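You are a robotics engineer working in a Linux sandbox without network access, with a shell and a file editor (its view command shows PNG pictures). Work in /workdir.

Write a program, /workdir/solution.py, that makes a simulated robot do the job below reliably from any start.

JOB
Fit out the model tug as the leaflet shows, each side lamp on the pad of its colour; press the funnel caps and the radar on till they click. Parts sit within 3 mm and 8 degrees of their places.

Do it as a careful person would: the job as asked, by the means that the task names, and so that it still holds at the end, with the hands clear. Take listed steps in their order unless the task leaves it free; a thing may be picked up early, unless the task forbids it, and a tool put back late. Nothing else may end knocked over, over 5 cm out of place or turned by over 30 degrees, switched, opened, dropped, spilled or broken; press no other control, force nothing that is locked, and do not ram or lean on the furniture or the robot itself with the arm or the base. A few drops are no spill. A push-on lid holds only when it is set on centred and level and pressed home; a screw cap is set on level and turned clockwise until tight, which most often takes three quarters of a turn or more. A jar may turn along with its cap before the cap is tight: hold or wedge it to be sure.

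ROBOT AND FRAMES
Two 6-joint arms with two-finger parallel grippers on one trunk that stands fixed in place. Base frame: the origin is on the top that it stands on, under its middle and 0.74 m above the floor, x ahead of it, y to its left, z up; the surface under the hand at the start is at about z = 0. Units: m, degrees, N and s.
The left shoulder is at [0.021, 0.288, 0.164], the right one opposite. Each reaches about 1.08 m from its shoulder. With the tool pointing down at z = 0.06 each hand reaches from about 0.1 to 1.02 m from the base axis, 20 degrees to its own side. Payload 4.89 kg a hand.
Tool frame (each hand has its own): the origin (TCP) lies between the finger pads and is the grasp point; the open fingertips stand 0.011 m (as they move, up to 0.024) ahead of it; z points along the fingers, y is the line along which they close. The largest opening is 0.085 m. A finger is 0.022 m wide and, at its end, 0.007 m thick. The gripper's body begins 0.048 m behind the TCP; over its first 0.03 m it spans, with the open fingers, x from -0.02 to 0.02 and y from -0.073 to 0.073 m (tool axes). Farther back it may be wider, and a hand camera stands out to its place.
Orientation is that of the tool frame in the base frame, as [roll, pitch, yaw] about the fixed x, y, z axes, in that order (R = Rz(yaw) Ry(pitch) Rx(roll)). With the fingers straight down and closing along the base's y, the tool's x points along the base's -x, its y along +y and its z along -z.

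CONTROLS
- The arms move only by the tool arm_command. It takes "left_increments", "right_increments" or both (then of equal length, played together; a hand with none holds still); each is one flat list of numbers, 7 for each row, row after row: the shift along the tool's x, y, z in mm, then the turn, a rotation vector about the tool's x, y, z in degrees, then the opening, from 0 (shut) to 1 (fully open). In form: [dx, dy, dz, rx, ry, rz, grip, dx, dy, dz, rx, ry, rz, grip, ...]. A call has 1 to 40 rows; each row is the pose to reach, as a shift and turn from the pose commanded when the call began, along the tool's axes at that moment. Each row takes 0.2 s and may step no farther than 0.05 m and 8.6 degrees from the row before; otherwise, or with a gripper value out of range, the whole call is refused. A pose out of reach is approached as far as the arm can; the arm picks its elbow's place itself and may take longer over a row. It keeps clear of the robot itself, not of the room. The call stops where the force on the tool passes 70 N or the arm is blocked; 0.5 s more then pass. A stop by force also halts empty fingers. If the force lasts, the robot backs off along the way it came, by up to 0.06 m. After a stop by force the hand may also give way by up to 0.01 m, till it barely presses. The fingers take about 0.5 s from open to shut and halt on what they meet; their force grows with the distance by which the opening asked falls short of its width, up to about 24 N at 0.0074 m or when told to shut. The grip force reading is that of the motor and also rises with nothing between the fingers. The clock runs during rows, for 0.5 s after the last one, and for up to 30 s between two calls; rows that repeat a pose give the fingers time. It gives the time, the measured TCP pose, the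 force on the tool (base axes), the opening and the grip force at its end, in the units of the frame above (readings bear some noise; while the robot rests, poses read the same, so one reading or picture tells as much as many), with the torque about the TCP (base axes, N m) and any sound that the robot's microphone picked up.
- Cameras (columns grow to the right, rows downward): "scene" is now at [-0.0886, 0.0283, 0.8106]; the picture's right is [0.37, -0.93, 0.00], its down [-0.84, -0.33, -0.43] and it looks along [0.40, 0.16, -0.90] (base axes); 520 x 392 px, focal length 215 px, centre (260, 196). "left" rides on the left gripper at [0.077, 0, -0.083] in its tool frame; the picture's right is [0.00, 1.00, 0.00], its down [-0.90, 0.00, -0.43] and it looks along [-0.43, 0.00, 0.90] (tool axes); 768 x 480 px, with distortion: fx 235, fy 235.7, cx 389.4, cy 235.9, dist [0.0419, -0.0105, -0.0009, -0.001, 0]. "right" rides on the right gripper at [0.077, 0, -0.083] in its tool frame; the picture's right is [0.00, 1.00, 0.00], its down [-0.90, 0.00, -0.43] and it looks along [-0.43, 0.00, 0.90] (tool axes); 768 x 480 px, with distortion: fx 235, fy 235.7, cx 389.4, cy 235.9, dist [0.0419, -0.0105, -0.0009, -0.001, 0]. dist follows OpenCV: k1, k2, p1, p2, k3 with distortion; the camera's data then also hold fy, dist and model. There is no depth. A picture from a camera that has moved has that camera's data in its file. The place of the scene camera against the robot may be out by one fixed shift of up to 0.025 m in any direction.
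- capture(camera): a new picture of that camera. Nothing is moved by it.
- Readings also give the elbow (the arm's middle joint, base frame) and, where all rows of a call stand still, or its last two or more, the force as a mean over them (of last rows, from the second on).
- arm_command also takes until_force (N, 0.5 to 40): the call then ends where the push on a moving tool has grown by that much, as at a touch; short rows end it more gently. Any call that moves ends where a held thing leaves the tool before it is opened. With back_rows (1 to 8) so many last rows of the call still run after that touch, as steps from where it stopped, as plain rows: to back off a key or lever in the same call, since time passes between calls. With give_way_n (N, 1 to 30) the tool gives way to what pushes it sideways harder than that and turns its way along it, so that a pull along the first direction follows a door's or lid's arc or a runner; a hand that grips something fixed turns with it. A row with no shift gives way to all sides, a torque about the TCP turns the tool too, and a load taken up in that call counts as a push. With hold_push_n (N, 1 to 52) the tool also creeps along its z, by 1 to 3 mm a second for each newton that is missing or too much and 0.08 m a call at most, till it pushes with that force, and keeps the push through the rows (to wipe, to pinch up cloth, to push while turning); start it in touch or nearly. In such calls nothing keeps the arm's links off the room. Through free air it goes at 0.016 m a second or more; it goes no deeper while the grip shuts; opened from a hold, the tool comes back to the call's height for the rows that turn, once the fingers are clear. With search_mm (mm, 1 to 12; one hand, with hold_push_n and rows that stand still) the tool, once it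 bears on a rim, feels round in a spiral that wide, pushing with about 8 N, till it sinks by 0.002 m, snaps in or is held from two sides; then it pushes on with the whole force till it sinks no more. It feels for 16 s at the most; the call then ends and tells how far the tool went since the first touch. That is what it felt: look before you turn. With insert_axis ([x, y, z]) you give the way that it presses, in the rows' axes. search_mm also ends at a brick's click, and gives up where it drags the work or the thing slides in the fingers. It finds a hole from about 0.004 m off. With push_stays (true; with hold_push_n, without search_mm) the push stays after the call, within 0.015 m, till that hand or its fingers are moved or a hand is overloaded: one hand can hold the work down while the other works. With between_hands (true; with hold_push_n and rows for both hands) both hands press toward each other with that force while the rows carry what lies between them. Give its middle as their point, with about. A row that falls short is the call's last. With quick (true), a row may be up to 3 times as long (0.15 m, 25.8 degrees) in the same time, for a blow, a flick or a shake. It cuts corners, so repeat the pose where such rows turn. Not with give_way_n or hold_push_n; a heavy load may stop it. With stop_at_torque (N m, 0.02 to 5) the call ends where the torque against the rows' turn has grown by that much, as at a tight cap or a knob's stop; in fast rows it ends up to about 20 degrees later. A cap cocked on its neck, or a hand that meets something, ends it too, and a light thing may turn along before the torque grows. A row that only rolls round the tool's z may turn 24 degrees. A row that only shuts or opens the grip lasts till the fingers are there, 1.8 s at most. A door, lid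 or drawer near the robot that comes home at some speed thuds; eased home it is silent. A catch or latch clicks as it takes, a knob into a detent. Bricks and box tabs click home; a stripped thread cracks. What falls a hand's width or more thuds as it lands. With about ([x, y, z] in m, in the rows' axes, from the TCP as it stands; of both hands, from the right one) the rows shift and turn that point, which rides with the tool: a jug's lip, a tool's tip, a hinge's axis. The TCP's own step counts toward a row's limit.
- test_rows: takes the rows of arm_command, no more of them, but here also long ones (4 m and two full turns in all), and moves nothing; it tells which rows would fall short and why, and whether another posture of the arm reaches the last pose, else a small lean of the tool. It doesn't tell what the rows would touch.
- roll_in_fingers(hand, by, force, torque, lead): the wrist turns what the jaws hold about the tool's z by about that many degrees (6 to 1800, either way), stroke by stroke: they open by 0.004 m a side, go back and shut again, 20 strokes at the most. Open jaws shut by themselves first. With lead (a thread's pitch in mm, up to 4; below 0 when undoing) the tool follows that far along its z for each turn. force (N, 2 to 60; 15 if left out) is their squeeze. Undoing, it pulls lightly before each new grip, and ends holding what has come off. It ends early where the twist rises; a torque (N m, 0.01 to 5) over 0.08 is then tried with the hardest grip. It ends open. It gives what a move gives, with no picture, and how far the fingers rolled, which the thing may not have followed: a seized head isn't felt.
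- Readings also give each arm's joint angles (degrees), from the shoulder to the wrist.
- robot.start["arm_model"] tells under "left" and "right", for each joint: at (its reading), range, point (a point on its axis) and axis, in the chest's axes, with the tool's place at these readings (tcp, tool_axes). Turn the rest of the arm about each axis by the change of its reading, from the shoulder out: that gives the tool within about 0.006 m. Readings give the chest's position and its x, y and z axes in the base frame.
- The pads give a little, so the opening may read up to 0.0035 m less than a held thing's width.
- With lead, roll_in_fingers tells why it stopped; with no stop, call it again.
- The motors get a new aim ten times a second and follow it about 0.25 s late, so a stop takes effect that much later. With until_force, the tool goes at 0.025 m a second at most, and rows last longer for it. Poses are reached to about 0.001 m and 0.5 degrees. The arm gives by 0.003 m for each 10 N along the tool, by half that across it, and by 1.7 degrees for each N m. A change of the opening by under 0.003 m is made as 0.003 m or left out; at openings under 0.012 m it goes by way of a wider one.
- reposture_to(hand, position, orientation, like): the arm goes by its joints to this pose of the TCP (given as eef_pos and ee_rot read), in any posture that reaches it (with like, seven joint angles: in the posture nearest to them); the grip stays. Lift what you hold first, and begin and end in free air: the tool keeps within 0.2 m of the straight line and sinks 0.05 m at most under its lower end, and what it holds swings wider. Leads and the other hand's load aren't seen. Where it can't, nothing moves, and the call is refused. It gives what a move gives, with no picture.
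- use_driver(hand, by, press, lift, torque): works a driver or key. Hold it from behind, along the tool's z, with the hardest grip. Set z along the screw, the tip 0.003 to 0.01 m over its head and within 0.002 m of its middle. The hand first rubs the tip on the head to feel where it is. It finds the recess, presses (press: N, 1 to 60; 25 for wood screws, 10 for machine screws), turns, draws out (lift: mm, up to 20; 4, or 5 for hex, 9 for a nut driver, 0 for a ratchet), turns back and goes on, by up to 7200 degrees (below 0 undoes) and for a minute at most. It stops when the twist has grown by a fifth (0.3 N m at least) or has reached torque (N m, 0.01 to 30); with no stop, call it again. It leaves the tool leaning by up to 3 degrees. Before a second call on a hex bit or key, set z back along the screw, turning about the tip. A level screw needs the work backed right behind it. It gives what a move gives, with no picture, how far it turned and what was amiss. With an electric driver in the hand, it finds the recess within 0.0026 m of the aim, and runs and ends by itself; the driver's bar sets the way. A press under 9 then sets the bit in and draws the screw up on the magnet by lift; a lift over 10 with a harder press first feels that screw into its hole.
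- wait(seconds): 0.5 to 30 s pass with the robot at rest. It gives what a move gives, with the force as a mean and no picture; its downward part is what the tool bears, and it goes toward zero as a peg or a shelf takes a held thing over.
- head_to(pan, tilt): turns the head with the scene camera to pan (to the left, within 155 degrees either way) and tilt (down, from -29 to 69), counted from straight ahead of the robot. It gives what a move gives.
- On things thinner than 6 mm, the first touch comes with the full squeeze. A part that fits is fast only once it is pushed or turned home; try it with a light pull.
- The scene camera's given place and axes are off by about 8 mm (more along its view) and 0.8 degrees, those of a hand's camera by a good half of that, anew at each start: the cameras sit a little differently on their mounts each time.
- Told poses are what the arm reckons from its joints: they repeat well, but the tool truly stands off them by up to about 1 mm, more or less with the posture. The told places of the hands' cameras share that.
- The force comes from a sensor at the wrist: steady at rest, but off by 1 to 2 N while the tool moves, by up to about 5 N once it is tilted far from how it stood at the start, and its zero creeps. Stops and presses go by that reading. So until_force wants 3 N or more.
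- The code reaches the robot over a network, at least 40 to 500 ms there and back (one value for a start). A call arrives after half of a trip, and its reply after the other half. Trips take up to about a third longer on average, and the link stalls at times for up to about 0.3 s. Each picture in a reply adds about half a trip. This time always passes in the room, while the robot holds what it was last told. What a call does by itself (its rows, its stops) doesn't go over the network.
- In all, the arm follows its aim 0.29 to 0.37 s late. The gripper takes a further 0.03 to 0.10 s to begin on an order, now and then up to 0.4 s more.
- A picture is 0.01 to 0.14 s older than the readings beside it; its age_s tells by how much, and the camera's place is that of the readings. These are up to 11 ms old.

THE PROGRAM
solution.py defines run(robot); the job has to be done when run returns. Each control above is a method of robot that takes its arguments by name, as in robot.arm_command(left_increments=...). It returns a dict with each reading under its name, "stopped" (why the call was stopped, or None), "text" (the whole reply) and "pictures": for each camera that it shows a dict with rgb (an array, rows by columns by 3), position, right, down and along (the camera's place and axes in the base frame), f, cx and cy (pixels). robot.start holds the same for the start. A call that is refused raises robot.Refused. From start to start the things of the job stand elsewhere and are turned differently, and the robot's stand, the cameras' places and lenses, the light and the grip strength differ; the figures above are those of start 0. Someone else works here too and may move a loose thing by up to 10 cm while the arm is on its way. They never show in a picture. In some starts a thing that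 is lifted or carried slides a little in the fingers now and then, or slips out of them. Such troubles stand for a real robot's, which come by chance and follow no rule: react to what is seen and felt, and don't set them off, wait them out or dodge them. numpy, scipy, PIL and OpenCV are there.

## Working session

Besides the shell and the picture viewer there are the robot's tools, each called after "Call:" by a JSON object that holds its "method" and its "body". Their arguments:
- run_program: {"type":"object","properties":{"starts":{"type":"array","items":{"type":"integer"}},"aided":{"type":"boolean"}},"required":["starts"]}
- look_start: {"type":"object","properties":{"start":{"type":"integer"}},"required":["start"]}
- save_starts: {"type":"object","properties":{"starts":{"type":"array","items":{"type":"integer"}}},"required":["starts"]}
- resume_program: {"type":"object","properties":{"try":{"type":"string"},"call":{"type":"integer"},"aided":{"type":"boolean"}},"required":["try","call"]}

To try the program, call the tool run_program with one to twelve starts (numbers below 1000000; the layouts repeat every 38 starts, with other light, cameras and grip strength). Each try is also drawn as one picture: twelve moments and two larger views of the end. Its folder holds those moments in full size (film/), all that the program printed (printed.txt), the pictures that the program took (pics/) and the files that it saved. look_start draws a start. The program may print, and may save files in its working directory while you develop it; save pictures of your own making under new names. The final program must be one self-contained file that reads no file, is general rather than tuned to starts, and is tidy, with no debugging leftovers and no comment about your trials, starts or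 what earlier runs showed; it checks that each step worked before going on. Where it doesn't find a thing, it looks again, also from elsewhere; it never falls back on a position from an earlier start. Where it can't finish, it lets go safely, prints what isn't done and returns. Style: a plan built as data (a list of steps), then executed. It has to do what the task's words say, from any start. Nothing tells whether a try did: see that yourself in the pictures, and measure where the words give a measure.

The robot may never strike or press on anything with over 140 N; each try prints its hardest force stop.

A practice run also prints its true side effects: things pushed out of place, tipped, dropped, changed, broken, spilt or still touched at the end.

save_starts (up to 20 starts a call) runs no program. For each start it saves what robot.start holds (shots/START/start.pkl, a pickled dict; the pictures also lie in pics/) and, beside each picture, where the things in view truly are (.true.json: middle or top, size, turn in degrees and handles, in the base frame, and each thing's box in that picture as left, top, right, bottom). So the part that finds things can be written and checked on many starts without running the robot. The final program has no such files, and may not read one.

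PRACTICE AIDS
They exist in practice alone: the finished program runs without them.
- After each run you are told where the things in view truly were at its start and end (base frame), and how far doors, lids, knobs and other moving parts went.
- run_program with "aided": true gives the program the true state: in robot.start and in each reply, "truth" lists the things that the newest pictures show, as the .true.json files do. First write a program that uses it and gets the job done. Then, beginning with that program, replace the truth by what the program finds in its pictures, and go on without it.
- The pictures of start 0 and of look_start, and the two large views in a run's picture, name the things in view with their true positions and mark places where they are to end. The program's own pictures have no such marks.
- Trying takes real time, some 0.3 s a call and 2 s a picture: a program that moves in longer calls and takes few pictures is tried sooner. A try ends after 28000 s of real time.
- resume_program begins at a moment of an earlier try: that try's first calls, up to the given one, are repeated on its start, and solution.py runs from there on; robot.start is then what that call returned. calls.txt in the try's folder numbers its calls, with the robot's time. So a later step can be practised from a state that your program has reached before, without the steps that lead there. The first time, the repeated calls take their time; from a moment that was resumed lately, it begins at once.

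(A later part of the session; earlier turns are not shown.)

```bash
cd /workdir && cat src/c_shapes.py src/d_parts.py src/c_paints.py
```

```text
# ---------------------------------------------------------------- shapes, made of convex pieces (given in mm)

class Solid:
    """A convex piece of one paint. A plain piece hides and hinders, but its edges are not looked for."""

    def __init__(self, paint, corners, plain=False):
        self.paint, self.corners, self.plain = PAINT_INDEX[paint], np.array(corners, float) * MM, plain
        self.hull = ConvexHull(self.corners)
        self.planes = np.unique(self.hull.equations.round(7), axis=0)
        self.centre = (self.corners.min(0) + self.corners.max(0)) / 2
        self.radius = np.linalg.norm(self.corners - self.centre, axis=1).max()

    def moved(self, T):
        return Solid(list(PAINTS)[self.paint], apply(T, self.corners) / MM, self.plain)

    def depth(self, points):
        """How far the points lie inside."""
        return -(points @ self.planes[:, :3].T + self.planes[:, 3]).max(axis=1)

    def hides(self, points, eye):
        """Whether the sight lines from the points to the eye pass through this piece."""
        start = points @ self.planes[:, :3].T + self.planes[:, 3] + 0.05 * MM
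        change = self.planes[:, :3] @ eye + self.planes[:, 3] - start
        crossing = -start / np.where(change == 0, 1e-12, change)
        return np.where(change < 0, crossing, 0).max(axis=1, initial=0) < np.where(change >= 0, crossing, 1).min(axis=1, initial=1)

    def edge_samples(self, spacing):
        """Rows of point, direction, the normals of the two faces, length and paint."""
        rows = []
        for i, (face, neighbours) in enumerate(zip(self.hull.simplices, self.hull.neighbors)):
            for k, j in enumerate(neighbours):
                a, b = self.hull.equations[[i, j], :3]
                if j > i and a @ b < 0.9999:
                    p, q = self.corners[np.delete(face, k)]
                    length = np.linalg.norm(q - p)
                    n = max(1, round(length / spacing))
                    rows += [[*p + (q - p) * (s + 0.5) / n, *(q - p) / length, *a, *b, length / n, self.paint] for s in range(n)]
        return np.array(rows)

    def skin_samples(self, spacing):
        """Rows of point, normal and paint, spread evenly over the surface."""
        a, b, c = self.corners[self.hull.simplices].transpose(1, 0, 2)
        areas = np.cumsum(np.linalg.norm(np.cross(b - a, c - a), axis=1) / 2)
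        k = np.arange(max(1, round(areas[-1] / spacing ** 2))) + 0.5
        face = np.searchsorted(areas, k * areas[-1] / len(k))
        r, s = np.sqrt(k * 0.7548777 % 1)[:, None], (k * 0.5698403 % 1)[:, None]
        points = (1 - r) * a[face] + r * ((1 - s) * b[face] + s * c[face])
        return np.c_[points, self.hull.equations[face, :3], np.full(len(k), self.paint)]


class Shape:
    def __init__(self, solids, spacing=1.5):
        self.solids, self.spacing = solids, spacing * MM
        self.corners = np.vstack([solid.corners for solid in solids])
        self.centre = (self.corners.min(0) + self.corners.max(0)) / 2
        self.radius = np.linalg.norm(self.corners - self.centre, axis=1).max()

    def exposed(self, rows, lift=0):
        return rows[np.max([solid.depth(rows[:, :3] + lift) for solid in self.solids], axis=0) < 0.02 * MM]

    @cached_property
    def edges(self):
        return self.exposed(np.vstack([solid.edge_samples(self.spacing) for solid in self.solids if not solid.plain]))

    @cached_property
    def skin(self):
        rows = np.vstack([solid.skin_samples(self.spacing) for solid in self.solids])
        return self.exposed(rows, 0.1 * MM * rows[:, 3:6])

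    @cached_property
    def pegs(self):
        """The same shape with only its pegs' edges."""
        shape = Shape(self.solids)
        shape.edges = self.edges[self.edges[:, 13] == PAINT_INDEX["peg"]]
        return shape

    @cached_property
    def cloud(self):
        """Points all over the surface, some millimetres apart."""
        points = np.r_[self.edges[:, :3], self.skin[:, :3]]
        return np.float32(points[np.unique(points // (2.2 * self.spacing), axis=0, return_index=True)[1]])

    @cached_property
    def rests(self):
        """The directions that point up in the poses in which the shape can lie, upright first."""
        hull, middle = ConvexHull(self.corners), self.skin[:, :3].mean(axis=0)
        normals, heights = hull.equations[:, :3], -hull.equations[:, :3] @ middle - hull.equations[:, 3]
        axes = np.r_[np.eye(3), -np.eye(3)]
        stable = [n for n, h in zip(normals, heights)
                  if all(np.all(normals @ (h * n + 1.2 * MM * side) <= heights + 1e-6) for side in unit(np.cross(n, axes)))
                  or abs(n[2]) < 0.3 and np.all(normals @ (h * n) <= heights + 1e-6)]
        return np.vstack([UP, np.unique(-np.array(stable).round(3), axis=0)])

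    @cached_property
    def probes(self):
        """Some points of the skin, edge samples of a shell just outside it, and the paints that set it off from wood."""
        drawn = [solid for solid in self.solids if not solid.plain]
        main = [solid for solid in drawn if solid.paint != PAINT_INDEX["peg"]]
        skin = self.skin[np.max([solid.depth(self.skin[:, :3]) for solid in drawn], axis=0) > -0.01 * MM]
        shell = Solid("mat", np.vstack([solid.corners for solid in main]) / MM).edge_samples(self.radius / 4)
        shell[:, :3] += unit(shell[:, 6:9] + shell[:, 9:12]) * (1.5 * MM + 0.03 * self.radius)
        order = np.random.default_rng(0).permutation
        shares = np.bincount(skin[:, 6].astype(int), skin[:, 6] != PAINT_INDEX["rope"]) / len(skin)
        return np.float32(order(skin)[:240]), np.float32(order(shell)[:240]), sorted({s.paint for s in main if shares[s.paint] > 0.1})

    def hides(self, points, eye):
        hidden, sight = np.zeros(len(points), bool), unit(eye - points)
        for solid in self.solids:
            offset = solid.centre - points
            ahead = np.maximum(np.einsum("ij,ij->i", offset, sight), 0)
            near = np.flatnonzero(~hidden & (np.einsum("ij,ij->i", offset, offset) - ahead ** 2 < solid.radius ** 2))
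            if len(near):
                hidden[near] = solid.hides(points[near], eye)
        return hidden


def prism(outline, low, high):
    return [(x, y, z) for x, y in outline for z in (low, high)]


def box(xs, ys, zs):
    return list(itertools.product(xs, ys, zs))


def both_sides(half):
    return half + [(x, -y) for x, y in half]


def lathe(profile, at=(0, 0, 0), axis="z", facets=24):
    """A round piece from its (radius, height) pairs."""
    angles = np.arange(facets) * 2 * np.pi / facets
    points = np.array([(r * np.cos(a), r * np.sin(a), h) for r, h in profile for a in angles])
    return np.roll(points, "zxy".index(axis), axis=1) + at


def cylinder(diameter, low, high, **where):
    return lathe([(diameter / 2, low), (diameter / 2, high)], **where)


# ---------------------------------------------------------------- the kit: origins at the foot, x toward the bow, z up

PEG_HEIGHT, MAT_HEIGHT = 0.009, 0.008


def pegs(z, height, places=((0, 0),)):
    return [Solid("peg", lathe([(3, 0), (3, height - 1.6), (1.8, height)], at=(x, y, z), facets=16)) for x, y in places]


def hull_shape():
    deck = np.array(both_sides([(-167.5, 21.5), (-160.7, 34.5), (-143.3, 44.7), (-115, 48), (-50, 51.5), (40, 51.5),
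                                (82.5, 47.5), (115, 40.2), (143.8, 26.2), (160.6, 12.5), (167.5, 3)]))
    places = both_sides([(-148, 22), (-112, 16), (-66, 10), (108, 27)]) + [(-18, 0), (62, 0), (140, 0)]
    return Shape([Solid("deck", prism(deck, 65.7, 66)), *pegs(66, 9, places),
                  Solid("slate", prism(deck * (1.024, 1.058), 58, 65.7) + prism(deck * (0.85, 0.6), 12, 13), plain=True),
                  Solid("black", box((-135, 135), (-45, 45), (0, 12)), plain=True)], 2.5)


def wheelhouse_shape():
    panes = [((-18.6, 23), (-6.4, 23)), ((-2.6, 23), (9.6, 23)), ((15.8, 21.2), (23.2, 13.8)), ((25, 9.8), (25, -9.8))]
    panes += [((a, -b), (c, -d)) for (a, b), (c, d) in panes[:3]]
    return Shape([Solid("cream", prism(both_sides([(-24, 23), (14, 23), (25, 12)]), 0, 29.8)), *pegs(29.8, 8, [(-12, 0), (12, 0)]),
                  *(Solid("black", prism([*pane, *np.array(pane) * 1.008], 15, 25.5)) for pane in panes)])


def boat_shape():
    hull = np.array(both_sides([(12, 15.5), (8.3, 26.3), (0, 33), (-8.3, 26.3), (-12, 15.5)]))
    return Shape([Solid("orange", prism(hull, 0, 15.7)), Solid("white", prism(hull - 1.7 * unit(hull * (1, 0.2)), 15.7, 17.8))])


def lamp_shape(colour):
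    return Shape([Solid(colour, cylinder(12.8, 0, 16)), Solid("brass", lathe([(6.4, 16), (6.4, 17), (3, 20)]))], 1.2)


def pads_shape(opening):
    """The finger pads as their own camera sees them."""
    y, tip = opening / 2 / MM, fingertip_z(opening) / MM + 0.1
    face = [(side * x, tip - z) for side in (-1, 1) for x, z in ((10.8, 37.2), (10.8, 4.1), (9.6, 1.2), (6.7, 0))]
    layers = [Solid(paint, [(x, side * (y + t), z) for x, z in face for t in span])
              for side in (-1, 1) for paint, span in (("black", (0, 1.6)), ("slate", (1.6, 6.8)))]
    return Shape(layers + [Solid("black", box((-11, 9), (side * (y + 0.5), side * (y + 8)), (tip - 42, tip - 20)), plain=True)
                           for side in (-1, 1)], 0.7)


SHAPES = {
    "mat": Shape([Solid("mat", box((-140, 140), (-390, 390), (0, 8)))], 6),
    "leaflet": Shape([Solid("white", [(x, y, z) for x, z in ((0, 4), (152, 268), (152.3, 267.8)) for y in (-210, 210)]),
                      Solid("slate", [(x, y, z) for x, z in ((-1, 0), (154, 266), (193, 0)) for y in (-208, 208)], plain=True)], 6),
    "head mount": Shape([Solid("slate", cylinder(108, 0, 35)), Solid("slate", cylinder(88, 35, 86)),
                         Solid("slate", box((-40, 75), (-29, 29), (86, 111)))], 3),
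    "hull": hull_shape(),
    "deckhouse": Shape([Solid("white", prism(both_sides([(-59, 23), (-53, 29), (53, 29), (59, 23)]), 0, 27.8)),
                        *pegs(27.8, 9, [(-38, 15), (-38, -15), (16, 0), (42, 0)])], 2),
    "roof": Shape([Solid("orange", prism(both_sides([(-30, 29), (14, 29), (32, 13)]), 0, 11.8)),
                   Solid("red", cylinder(14.6, 11.8, 12, at=(0, 21, 0))), Solid("green", cylinder(14.6, 11.8, 12, at=(0, -21, 0))),
                   *pegs(11.8, 9, [(-19, 0), (21, 0), (0, 21), (0, -21)])]),
    "wheelhouse": wheelhouse_shape(),
    "work boat": boat_shape(),
    "winch": Shape([Solid("slate", prism(both_sides([(-14, 19), (-12, 21), (12, 21), (14, 19)]), 0, 12.2)),
                    *(Solid("slate", box((-9.5, 9.5), (side * 15.2, side * 18.6), (12.2, 31.3))) for side in (-1, 1)),
                    Solid("rope", cylinder(15, -15.2, 15.2, at=(0, 0, 22.6), axis="y"))]),
    "funnel": Shape([Solid("yellow", cylinder(22, 0, 39.7)), Solid("red", cylinder(22.2, 25.8, 32.5)), *pegs(39.7, 8)]),
    "capstan": Shape([Solid("red", cylinder(17.6, 0, 17)), Solid("red", lathe([(7.8, 17), (11.1, 22.7), (6, 24.3), (0, 25)]))]),
    "mast": Shape([Solid("white", cylinder(17.3, 0, 15.3)), Solid("white", lathe([(5.8, 15.3), (4.7, 52)])),
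                   Solid("white", cylinder(18.2, 52, 55)), *pegs(55, 7.5)]),
    "radar": Shape([Solid("slate", cylinder(16, 0, 13)), Solid("blue", box((-3.8, 3.8), (-18.8, 18.8), (13, 20)))], 1.2),
    "funnel cap": Shape([Solid("black", cylinder(22.8, 0, 11.8)), Solid("black", cylinder(10, 11.8, 15.9))], 1.2),
    "searchlight": Shape([Solid("brass", cylinder(13.8, 0, 13.3)),
                          Solid("brass", lathe([(4.9, -6.4), (6.9, -3.2), (6.9, 6.4)], at=(0, 0, 19.6), axis="x")),
                          Solid("white", cylinder(12.2, 6.4, 6.9, at=(0, 0, 19.6), axis="x"))], 1.2),
    "bollard": Shape([Solid("black", cylinder(12.6, 0, 16)), Solid("black", lathe([(6.3, 16), (8, 18.5), (5.1, 19.5), (0, 20)]))], 1.2),
    "red lamp": lamp_shape("red"),
    "green lamp": lamp_shape("green"),
}


# ---------------------------------------------------------------- colours

# How each paint looks from shade to full light: red, green, blue and the spread of its hue in per cent.
PAINTS = {
    "mat": [(24, 46, 42, 4), (50, 84, 72, 3.5), (80, 123, 99, 3.5), (105, 158, 127, 3.5)],
    "table": [(26, 22, 16, 5), (53, 44, 32, 6), (100, 76, 53, 4), (140, 102, 68, 3.5), (175, 138, 103, 3.5)],
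    "deck": [(70, 60, 40, 6), (106, 85, 58, 5), (171, 130, 80, 4), (205, 168, 114, 4)],
    "peg": [(70, 50, 25, 12), (130, 98, 56, 6), (185, 155, 105, 5)],
    "rope": [(45, 41, 31, 5), (88, 79, 59, 5), (166, 142, 100, 4)],
    "black": [(10, 14, 12, 7), (37, 39, 40, 5), (42, 37, 34, 4), (75, 73, 72, 4)],
    "slate": [(14, 17, 17, 8), (31, 37, 39, 6), (38, 50, 60, 6), (60, 66, 70, 5), (88, 87, 82, 4), (110, 113, 116, 4)],
    "white": [(65, 76, 70, 5), (115, 117, 107, 5), (206, 199, 185, 4)],
    "cream": [(62, 64, 48, 5), (101, 101, 76, 5), (220, 206, 172, 4)],
    "red": [(49, 19, 11, 16), (138, 40, 32, 10), (185, 77, 68, 10)],
    "orange": [(58, 30, 13, 9), (105, 44, 15, 8), (202, 98, 46, 12), (220, 140, 90, 7)],
    "yellow": [(55, 48, 14, 11), (100, 74, 18, 13), (208, 168, 71, 11)],
    "brass": [(55, 50, 15, 13), (108, 83, 22, 10), (200, 165, 65, 13)],
    "green": [(7, 34, 16, 12), (14, 70, 30, 16)],
    "blue": [(18, 32, 62, 10), (45, 70, 116, 9), (80, 105, 160, 8)],
}
LIT_MAT = (82, 124, 98)
PAINT_INDEX = {name: i for i, name in enumerate(PAINTS)}
LEVELS, DARKEST, BRIGHTEST = 64, np.log(20), np.log(275)
UNSEEN = LEVELS ** 3


def colour_codes(rgb):
    level = ((np.log(np.clip(rgb, 0, 255) + 20) - DARKEST) / (BRIGHTEST - DARKEST) * (LEVELS - 1) + 0.5).astype(np.int32)
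    return (level[..., 0] * LEVELS + level[..., 1]) * LEVELS + level[..., 2]


@lru_cache(maxsize=None)
def likeness_table():
    """For each paint and colour code, from 0 to 1: how much likelier that paint is than the surroundings."""
    r, g, b = np.meshgrid(*[np.linspace(DARKEST, BRIGHTEST, LEVELS, dtype=np.float32)] * 3, indexing="ij")
    density = np.zeros((len(PAINTS), LEVELS ** 3), np.float32)
    for row, swatches in zip(density, PAINTS.values()):
        for *rgb, spread in swatches:
            dr, dg, db = (channel.ravel() - np.log(value + 20) for channel, value in zip((r, g, b), rgb))
            hue = ((dr - dg) ** 2 + (db - dg) ** 2) / (spread / 100) ** 2
            row += (1 + hue / 12) ** -7 * np.exp(-((dr + dg + db) / 3) ** 2 / 0.15) / (spread / 100) ** 2 / len(swatches)
    ground = density[PAINT_INDEX["mat"]] + density[PAINT_INDEX["table"]]
    likeness = density / (density + 0.5 * ground + 0.02 * density.sum(axis=0) + 0.3)
    return np.c_[likeness, np.full(len(PAINTS), 0.5, np.float32)]


@lru_cache(maxsize=None)
def shape_likeness(shape):
    return likeness_table()[shape.probes[2]].max(axis=0)
```

```bash
cd /workdir && cat src/g_world.py
```

```text
# ---------------------------------------------------------------- what is where

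KIT = {"deckhouse": 1, "roof": 1, "wheelhouse": 1, "work boat": 1, "funnel": 2, "capstan": 1, "radar": 1, "winch": 1,
       "mast": 1, "funnel cap": 2, "red lamp": 1, "green lamp": 1, "searchlight": 1, "bollard": 4}
ROUND = {"funnel", "capstan", "mast", "funnel cap", "red lamp", "green lamp", "bollard"}
TWO_WAY = {"work boat", "winch", "radar"}
SWIVELS = {"searchlight": 360, "radar": 180}  # parts that can turn on their peg, and after what turn they look the same
ABOARD = 0.06  # a thing whose middle is higher than this lies on the tug


def middle_frame(body):
    return pose(body.centre, rot("z", heading(body.pose[:3, 0])))


class World:
    def __init__(self):
        self.mat = self.leaflet = self.hull = None
        self.mount, self.loose, self.fitted = Body("head mount", SHAPES["head mount"], np.eye(4)), [], []

    @property
    def bodies(self):
        return [body for body in (self.mount, self.leaflet, self.hull, *self.fitted, *self.loose) if body]

    def parts(self, name):
        """The loose parts of this kind."""
        return [part for part in self.loose if part.name == name]

    def at_turn_of(self, part):
        """The world as it will be when the last part of this kind is due, with no other part left loose."""
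        future, last = copy.copy(self), max(k for k, step in enumerate(PLAN) if step.part == part.name)
        future.loose, future.fitted = [part], [Body(step.part, SHAPES[step.part], self.hull.pose @ step.place) for step in PLAN[:last]]
        return future

    def off_mat(self, points):
        """How far the points lie outside the mat's edge; below 0 inside."""
        offset = np.abs((points[..., :2] - self.mat.pose[:2, 3]) @ self.mat.pose[:2, :2]) - self.mat.shape.corners.max(axis=0)[:2]
        return np.maximum(offset[..., 0], offset[..., 1])

    def floor(self, points, margin=0):
        return MAT_HEIGHT * (self.off_mat(points) < margin) if self.mat else 0 * points[..., 0]

    def ground(self, aboard):
        """The floor's height as a function; aboard, that of the tug's upper faces, pegs aside, where they are higher."""
        if not aboard:
            return self.floor
        points = np.vstack([apply(body.pose, body.shape.skin[body.shape.skin[:, 6] != PAINT_INDEX["peg"], :3])
                            for body in (self.hull, *self.fitted)])
        corner, heights = self.hull.centre[:2] - 0.2, np.zeros((200, 200))

        def cells(points):
            return tuple(np.moveaxis(np.clip((points[..., :2] - corner) / 0.002, 0, 199).astype(int), -1, 0))

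        np.maximum.at(heights, cells(points), points[:, 2])
        heights = ndimage.grey_closing(heights, 5)
        return lambda points: np.maximum(self.floor(points), heights[cells(points)])

    def best_views(self, centre, views, count, ignore=None):
        """Of the views that see this place, near ones from differing directions."""
        others, offers, chosen = [body for body in self.bodies if body is not ignore], [], []
        for view in views:
            point = apply(inverse(view.pose), centre + np.array([[0, 0, 0.006], [0, 0, 0.015]]))
            if point[0, 2] > 0.04 and view.camera.frames(view.camera.project(point), 8).all() and not view.hidden(point, others).any():
                offers.append((view, unit(view.pose[:3, 3] - centre), np.linalg.norm(point[0])))
        while offers and len(chosen) < count:
            offers.sort(key=lambda offer: offer[2] * (1 + sum(np.exp(-angle_between(offer[1], taken[1]) / 20) for taken in chosen)))
            chosen.append(offers.pop(0))
        return [view for view, _, reach in chosen if reach < 2.2 * chosen[0][2]]

    def hinges(self, spot, radius):
        """The axes about which a thing at this spot may be tipped: any on the tug, one at the mat's edge, else none."""
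        if spot[2] > ABOARD:
            return np.array([rot("z", yaw)[0] for yaw in range(0, 360, 15)])
        steps = 0.008 * np.eye(3)
        outward = unit(self.off_mat(spot + steps) - self.off_mat(spot - steps))
        return np.cross(UP, outward)[None] * (abs(self.off_mat(spot)) < radius + 0.006)

    def edge_share(self, body, views, shape):
        """The share of a shape's edges that the views show at the body's pose."""
        drawn, others = replace(body, shape=shape), [other for other in self.bodies if other is not body]
        return fit([Unknown([], body.pose, (1,) * 6)], [(view, drawn) for view in views], others, (1.5,))

    def detail(self, body, views):
        """How well the body's edges and its pegs show; they tell poses apart that fill the same space."""
        return 2 * self.edge_share(body, views, body.shape) + self.edge_share(body, views, body.shape.pegs)

    def recognise(self, name, spot, views, tries=3):
        """The part of this kind that best explains the pictures of a spot, or None. The search is repeated while few edges match."""
        shape, views, best = SHAPES[name], self.best_views(spot, views, 4), []
        windows = [(view, view.window(spot, 1.4 * shape.radius + 0.006, self.bodies)) for view in views]
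        hinges, ground = self.hinges(spot, shape.radius), self.ground(spot[2] > ABOARD)

        def refined(T):
            body, tipping = Body(name, shape, T), 8 if hinges.any() else 2
            unknown = Unknown([body], middle_frame(body), (2, 2, 1.5, tipping, tipping, 8))
            body.edges = fit([unknown], [(view, body) for view in views], self.bodies, (3, 2, 1.5))
            body.mark = body.edges + agreement(shape, body.pose[None, :3, :3], body.pose[None, :3, 3], windows)[0] - 0.25 * (tilt(T) > 135)
            return body

        for _ in range(tries if views else 0):
            found, poses = search(shape, spot, 0.25 * shape.radius, windows, ground, shape.rests, hinges), []
            if found[0][0] < 0.2:
                break
            for score, T in found:
                if score > found[0][0] - 0.2 and all(self.differs(name, T, other) for other in poses):
                    poses.append(T)
            options = sorted(map(refined, poses), key=lambda body: -body.mark - 2 * body.edges)
            best += [body for upright in (True, False) for body in [body for body in options if (tilt(body.pose) < 45) == upright][:1]]
            for _ in range(2):
                options = best + [refined(T) for body in best for T in self.lookalikes(name, body.pose)]
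                best = [max(options, key=lambda body: body.mark + self.detail(body, views))]
            if best[0].edges > 0.15 or best[0].mark < 0.4:
                break
        return best[0] if best else None

    @staticmethod
    def lookalikes(name, T):
        """The poses that fill nearly the same space."""
        shape, axis = SHAPES[name], "y" if name in TWO_WAY else "z"
        angles = () if name in ROUND or name == "radar" else (180,) if name == "deckhouse" else (90, 180, 270)
        turns = [turn(axis, angle) for angle in angles]
        if 60 < tilt(T) < 120 and name not in TWO_WAY:
            flip = pose(rotation=T[:3, :3].T @ rot("z", 180) @ T[:3, :3])
            turns += [flip] + [flip @ other for other in turns]
        return [T @ pose(shape.centre) @ other @ pose(-shape.centre) for other in turns]

    @staticmethod
    def differs(name, A, B):
        centre, spin = SHAPES[name].centre, angle_between(A[:3, 0], B[:3, 0])
        spin = 0 if name in ROUND else min(spin, 180 - spin) if name in TWO_WAY else spin
        return spin > 20 or angle_between(A[:3, 2], B[:3, 2]) > 15 or np.linalg.norm(apply(A, centre) - apply(B, centre)) > 0.005

    def taken(self, spot):
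        """Whether a known body or the robot stands at this spot."""
        near = [body for body in self.bodies if np.linalg.norm(body.centre - spot) < body.shape.radius + 0.01]
        return (np.hypot(spot[0] - BASE_XY[0], abs(spot[1]) - BASE_XY[1]) < 0.088 or
                any(solid.depth(apply(inverse(body.pose), spot[None]))[0] > -0.004 for body in near for solid in body.shape.solids))

    def missing(self):
        names = [body.name for body in self.loose + self.fitted]
        return [name for name, count in KIT.items() for _ in range(count - names.count(name))]

    def find_parts(self, views, names=KIT, lowest=0.45, aboard=True):
        """Adds the missing parts that the views show; sure matches go first, so each spot gets the kind that suits it."""
        votes, offers = Votes(views, self.ground(aboard), [body for body in self.bodies if body not in self.loose]), []
        spots = {name: votes.spots(SHAPES[name]) for name in names if name in self.missing()}
        for least, tries in ((1.05, 1), (0.85, 4), (0.7, 8), (lowest, 8)):
            for name in (name for name in spots if name in self.missing()):
                free, count = [spot for spot in spots[name] if not self.taken(spot)], tries * self.missing().count(name)
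                offers += filter(None, (self.recognise(name, spot, views) for spot in free[:count]))
                spots[name] = free[count:]
            for body in sorted(offers, key=lambda body: -body.mark - 2 * min(body.edges, 0.15)):
                needed = max(least, lowest, 0.6 * (body.centre[2] > ABOARD))
                if body.mark > needed and body.name in self.missing() and not self.taken(body.centre):
                    body.sure = body.mark > 0.7 and body.name in ROUND and self.level_height(body) is not None
                    self.loose.append(body)

    def find_large(self, shape, spot, spread, views, yaws, slack):
        """The share of the edges of the mat, the leaflet or the tug that the views show, and its pose."""
        windows = [(view, view.window(np.array(spot), 1, [])) for view in views]
        body = Body("large", shape, search(shape, np.array(spot), spread, windows, self.floor, UP[None], yaws=yaws)[0][1])
        unknown, sightings = Unknown([body], middle_frame(body), slack), [(view, body) for view in views]
        length, breadth = ("xs", "ys") if np.ptp(shape.corners, axis=0).argmax() == 0 else ("ys", "xs")
        flips = [np.eye(4), turn("z", 180)] if np.ptp(yaws) > 180 else [np.eye(4)]
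        fit_from([T @ flip for T in grid(**{length: range(-40, 41, 20)}) for flip in flips], unknown, sightings, [], (12, 7, 4))
        fit_from(grid(**{breadth: range(-24, 25, 8)}), unknown, sightings, [], (6, 4, 3))
        return fit_from(grid(**{length: range(-15, 16, 5)}), unknown, sightings, [], (6, 4, 3)), body.pose

    def find_room(self, views):
        """Finds the mat, the leaflet behind it and the hull. Returns whether all three show well."""
        def found(name, spot, spread, yaws, slack):
            share, T = self.find_large(SHAPES[name], spot, spread, views, yaws, slack)
            return Body(name, SHAPES[name], T, mark=0.8 * share, sure=True)

        self.mat = None
        self.mat = found("mat", (0.32, 0, 0), 0.06, (-15, 15), (10, 10, 0.02, 0.002, 0.002, 3))
        self.leaflet = found("leaflet", apply(self.mat.pose, (0.27, 0, 0)), 0.03, (-15, 15), (10, 10, 0.1, 0.02, 0.3, 3))
        self.hull = found("hull", self.mat.centre - (0.05, 0, 0), 0.08, (-180, 180), (10, 10, 2, 2, 2, 5))
        dev.log('room', self.mat.mark, self.leaflet.mark, self.hull.mark)  #dev
        return min(body.mark for body in (self.mat, self.leaflet, self.hull)) > 0.056

    def find_hull(self, views):
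        """Finds the hull anew, with what is on it, near where it was. Returns whether it shows well there."""
        before, yaw = self.hull.pose, heading(self.hull.pose[:3, 0])
        tug = Shape([solid.moved(inverse(before) @ body.pose) for body in (self.hull, *self.fitted) for solid in body.shape.solids], 2.5)
        _, found = self.find_large(tug, self.hull.centre, 0.04, views, (yaw - 45, yaw + 45), (10, 10, 1, 1, 1, 5))
        dev.log("FIND HULL", _, dev.change(self.hull.pose, found))  #dev
        self.move_hull(found)
        if self.track_hull(views, self.hull.centre):
            return True
        self.move_hull(before)
        return False

    def level_height(self, body):
        """The height of the floor if the body can only stand level on it, else None."""
        if tilt(body.pose) > 12 or body.pose[2, 3] > MAT_HEIGHT + 0.004:
            return None
        if self.off_mat(apply(body.pose, body.shape.corners[body.shape.corners[:, 2] < MM])).max() < 0.001:
            return MAT_HEIGHT
        return 0.0 if self.off_mat(apply(body.pose, body.shape.cloud)).min() > 0.001 and body.pose[2, 3] < 0.004 else None

    def unknown(self, body, slack):
        """The moves open to a body; one that stands level is first set level on its floor."""
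        unknown, height = Unknown([body], middle_frame(body), slack), self.level_height(body)
        if height is not None:
            unknown = Unknown([body], body.pose, (*slack[:2], 0.02, 0.02, 0.02, slack[5]))
            unknown.start = pose((*body.pose[:2, 3], height), turn_onto(body.pose[:3, 2], UP) @ body.pose[:3, :3])
            unknown.move_to(unknown.start)
        return unknown

    def calibrate(self, views, pads):
        """Fits the cameras' mounts and the things' poses to each other; pads are sightings of each hand's own pads."""
        cameras = [Unknown([view.camera], view.camera.pose, (3, 3, 3, 0.6, 0.6, 0.6)) for view, _ in pads]
        things = [self.unknown(body, (2, 2, 2, 3, 3, 3)) for body in (self.hull, *self.loose)]
        things.append(Unknown([self.mat], self.mat.pose, (3, 3, 0.02, 0.002, 0.002, 1)))
        sightings = [(view, body) for body in self.loose for view in self.best_views(body.centre, views, 6, body)]
        sightings += [(view, body) for body in (self.mat, self.hull) for view in views]
        fit(cameras + things, sightings + pads, self.bodies, (2, 1.5) if self.loose else (6, 4, 2.5, 1.5),
            lambda body, points: 8 if body.rides else 0.3 if body is self.mat else 1)

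    def mark(self, body, views):
        """Up to 2: how well the body's edges and colours agree with the views."""
        edges, others = self.edge_share(body, views, body.shape), [other for other in self.bodies if other is not body]
        windows = [(view, view.window(body.centre, 1.3 * body.shape.radius, others)) for view in views]
        return edges + agreement(body.shape, body.pose[None, :3, :3], body.pose[None, :3, 3], windows)[0]

    def confirm(self, part, view):
        """Refits a loose part to a new view. Returns whether it is still about where it was."""
        before = part.pose  #dev
        sightings = [(each, part) for each in [view] + part.views * (self.level_height(part) is None)]
        fit_from(grid((0, -2, 2), (0, -2, 2)), self.unknown(part, (2, 2, 1, 3, 3, 5)), sightings, self.bodies, (4, 2.5, 1.5))
        dev.log("confirm", self.mark(part, [view]), part.mark, dev.change(before, part.pose))  #dev
        dev.keep("confirm", view, [part], before)  #dev
        return self.mark(part, [view]) > 0.35 * part.mark

    def settle_held(self, held, view):
        """Refits a part on which the fingers have just closed; it still rests where it lay."""
        unknown = Unknown([held], pose(held.centre), (0.7, 0.3, 0.3, 1, 1.5, 1))
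        fit([unknown], [(view, held)], [], (3, 2, 1.5))
        dev.log("settled", 0, unknown.moved[:3] * 1000, np.degrees(unknown.moved[3:]))  #dev
        dev.keep("held", view, [held])  #dev

    def track_held(self, held, view):
        """Follows a part in the fingers. One that has stayed or slid straight down is still sure; one that was shoved aside is not."""
        before, down = held.pose, turn_onto(UP, unit(-view.tool[2, :3] * (1, 0, 1)))
        sole = View(view.image, view.camera, view.tool, [body for body in view.riders if body is not held])

        def moved_by(shifts, slack):
            moved = replace(held, pose=before)
            offsets = [T @ turn("y", pitch) for T in shifts for pitch in (0, -8, 8)]
            return fit_from(offsets, Unknown([moved], pose(moved.centre, down), slack), [(sole, moved)], [], (3, 2, 1.5)), moved.pose

        share = fit([Unknown([held], pose(held.centre), (0.15, 0.15, 0.15, 0.4, 0.6, 0.4))], [(view, held)], [], (2, 1.5))
        slid = moved_by(grid(zs=range(2, 13, 2)), (0.4, 0.3, 1.5, 1, 3, 1))
        dev.log("SLID" if slid[0] > 1.4 * share + 0.02 else "held", share, slid[0], dev.change(pose(apply(before, held.shape.centre), before[:3, :3]), pose(apply(slid[1], held.shape.centre), slid[1][:3, :3])))  #dev
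        if slid[0] > 1.4 * share + 0.02:
            share, held.pose = slid
        if share < 0.17:
            shoved = moved_by(grid(xs=(-6, -4, -2, 2, 4, 6)), (1.5, 0.3, 0.4, 1, 3, 1))
            if shoved[0] > 1.5 * share + 0.05:
                held.pose = shoved[1]
                held.sure &= np.linalg.norm(held.centre - apply(before, held.shape.centre)) < 0.0012
                dev.log("SHOVED", shoved[0], dev.change(before, shoved[1]))  #dev
        dev.keep("held", view, [held], before)  #dev

    def move_hull(self, T):
        Unknown([self.hull, *self.fitted], self.hull.pose, (1,) * 6).move_to(T)

    def track_hull(self, views, focus):
        """Refits the hull with what is on it; edges near the focus count most. Returns whether it is still about where it was.

        Its fender and the seams of its planks can pass for the deck's edge, so the fit sets out from several places."""
        hull, bodies = self.hull, [self.hull, *self.fitted]
        sightings, before = [(view, body) for view in views for body in bodies], hull.pose
        pivot = pose(apply(inverse(before), focus))

        def nearness(body, points):
            return 0.2 + 1 / (1 + np.sum((apply(body.pose, points) - focus) ** 2, axis=1) / 0.04 ** 2)

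        def refit(offset):
            self.move_hull(before @ offset)
            fit([Unknown(bodies, hull.pose @ pivot, (2, 2, 0.05, 0.02, 0.02, 1))], sightings, self.bodies, (3.5, 2))
            share = fit([Unknown(bodies, hull.pose @ pivot, (2, 2, 1, 0.5, 0.5, 1.5))], sightings, self.bodies, (2.5, 1.5), nearness)
            return share * np.exp(-distance(before @ pivot, hull.pose @ pivot) / 0.025), share, hull.pose

        options = []
        for offsets in (grid(ys=(0, -1.6, 1.6)), grid((-4, 0, 4), (-5.5, -3.3, 0, 3.3, 5.5))):
            options += map(refit, offsets)
            _, share, found = max(options, key=lambda option: option[0])
            if share > 0.7 * hull.mark:
                break
        stayed = share > 0.45 * hull.mark
        self.move_hull(found if stayed else before)
        hull.mark += 0.2 * (share - hull.mark) * stayed
        dev.log("hull" if len(options) < 4 else "HULL wide", share, dev.change(before, found))  #dev
        dev.keep("hull", views[0], bodies)  #dev
        return stayed

    @staticmethod
    def at(part, seat):
        """Whether the part's pose is that of the seat, as near as the job asks."""
        spin = angle_between(part.pose[:3, 0], seat[:3, 0])
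        spin = 0 if part.name in ROUND else min(spin, 180 - spin) if part.name in TWO_WAY else spin
        return distance(seat, part.pose) < 0.0025 and max(spin, angle_between(part.pose[:3, 2], seat[:3, 2])) < 5

    @staticmethod
    def bears(part, other):
        """Whether the other part stands on this one."""
        foot = apply(inverse(part.pose), other.pose[:3, 3] - 0.002 * UP)
        return any(solid.depth(foot[None])[0] > 0 for solid in part.shape.solids)

    def sits(self, part, views):
        """Whether the views show a fitted part at its place, and the right way round."""
        seat, options = part.pose, []
        spun = [seat @ turn("z", spin) for spin in range(15, SWIVELS.get(part.name, 0), 15)]
        for T in (seat, *(spun or self.lookalikes(part.name, seat))):
            part.pose = T
            fit([Unknown([part], pose(part.centre, T[:3, :3]), (1, 1, 1, 1.5, 1.5, 6))], [(view, part) for view in views], self.bodies)
            options.append((self.mark(part, views) + self.detail(part, views) + 0.15 * (T is seat), part.pose))
        part.pose = max(options, key=lambda option: option[0])[1]
        shows = self.edge_share(part, views, part.shape) > 0.11 or part.name in ROUND and self.mark(part, views) > 0.45
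        dev.log("sits", part.name, self.mark(part, views), self.edge_share(part, views, part.shape), dev.change(seat, part.pose), np.array([100 * o[0] for o in options[:4] if len(options) > 1]))  #dev
        dev.keep("sits", views[0], [part], seat)  #dev
        good, part.pose = shows and self.at(part, seat), seat
        part.views = views if part.name == "roof" else []
        return good

    def place_of(self, step):
        """A step's place in the hull's frame; a lamp goes on the side where the roof shows the pad of its colour."""
        place = step.place
        if step.pad is None:
            return place
        roof = next(body for body in self.fitted if body.name == "roof")
        ring = np.array([(np.cos(a), np.sin(a), 0) for a in np.radians(ANY)]) * 0.0055 + 0.0004 * UP

        def likeness(place):
            total = 0
            for view in roof.views:
                points = apply(view.seen(self.hull) @ place, ring)
                pixels = view.camera.project(points[~view.hidden(points, [roof])])
                u, v = np.rint(pixels[view.camera.frames(pixels)]).astype(int).T
                red, green, _ = np.log(view.image[v, u] / 16 + 20).T
                total += np.mean(green - red if step.pad == "green" else red - green) if len(u) else 0
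            return total

        dev.log("pads", step.pad, likeness(place), likeness(mirrored(place, -1)))  #dev
        return max(place, mirrored(place, -1), key=likeness)
```

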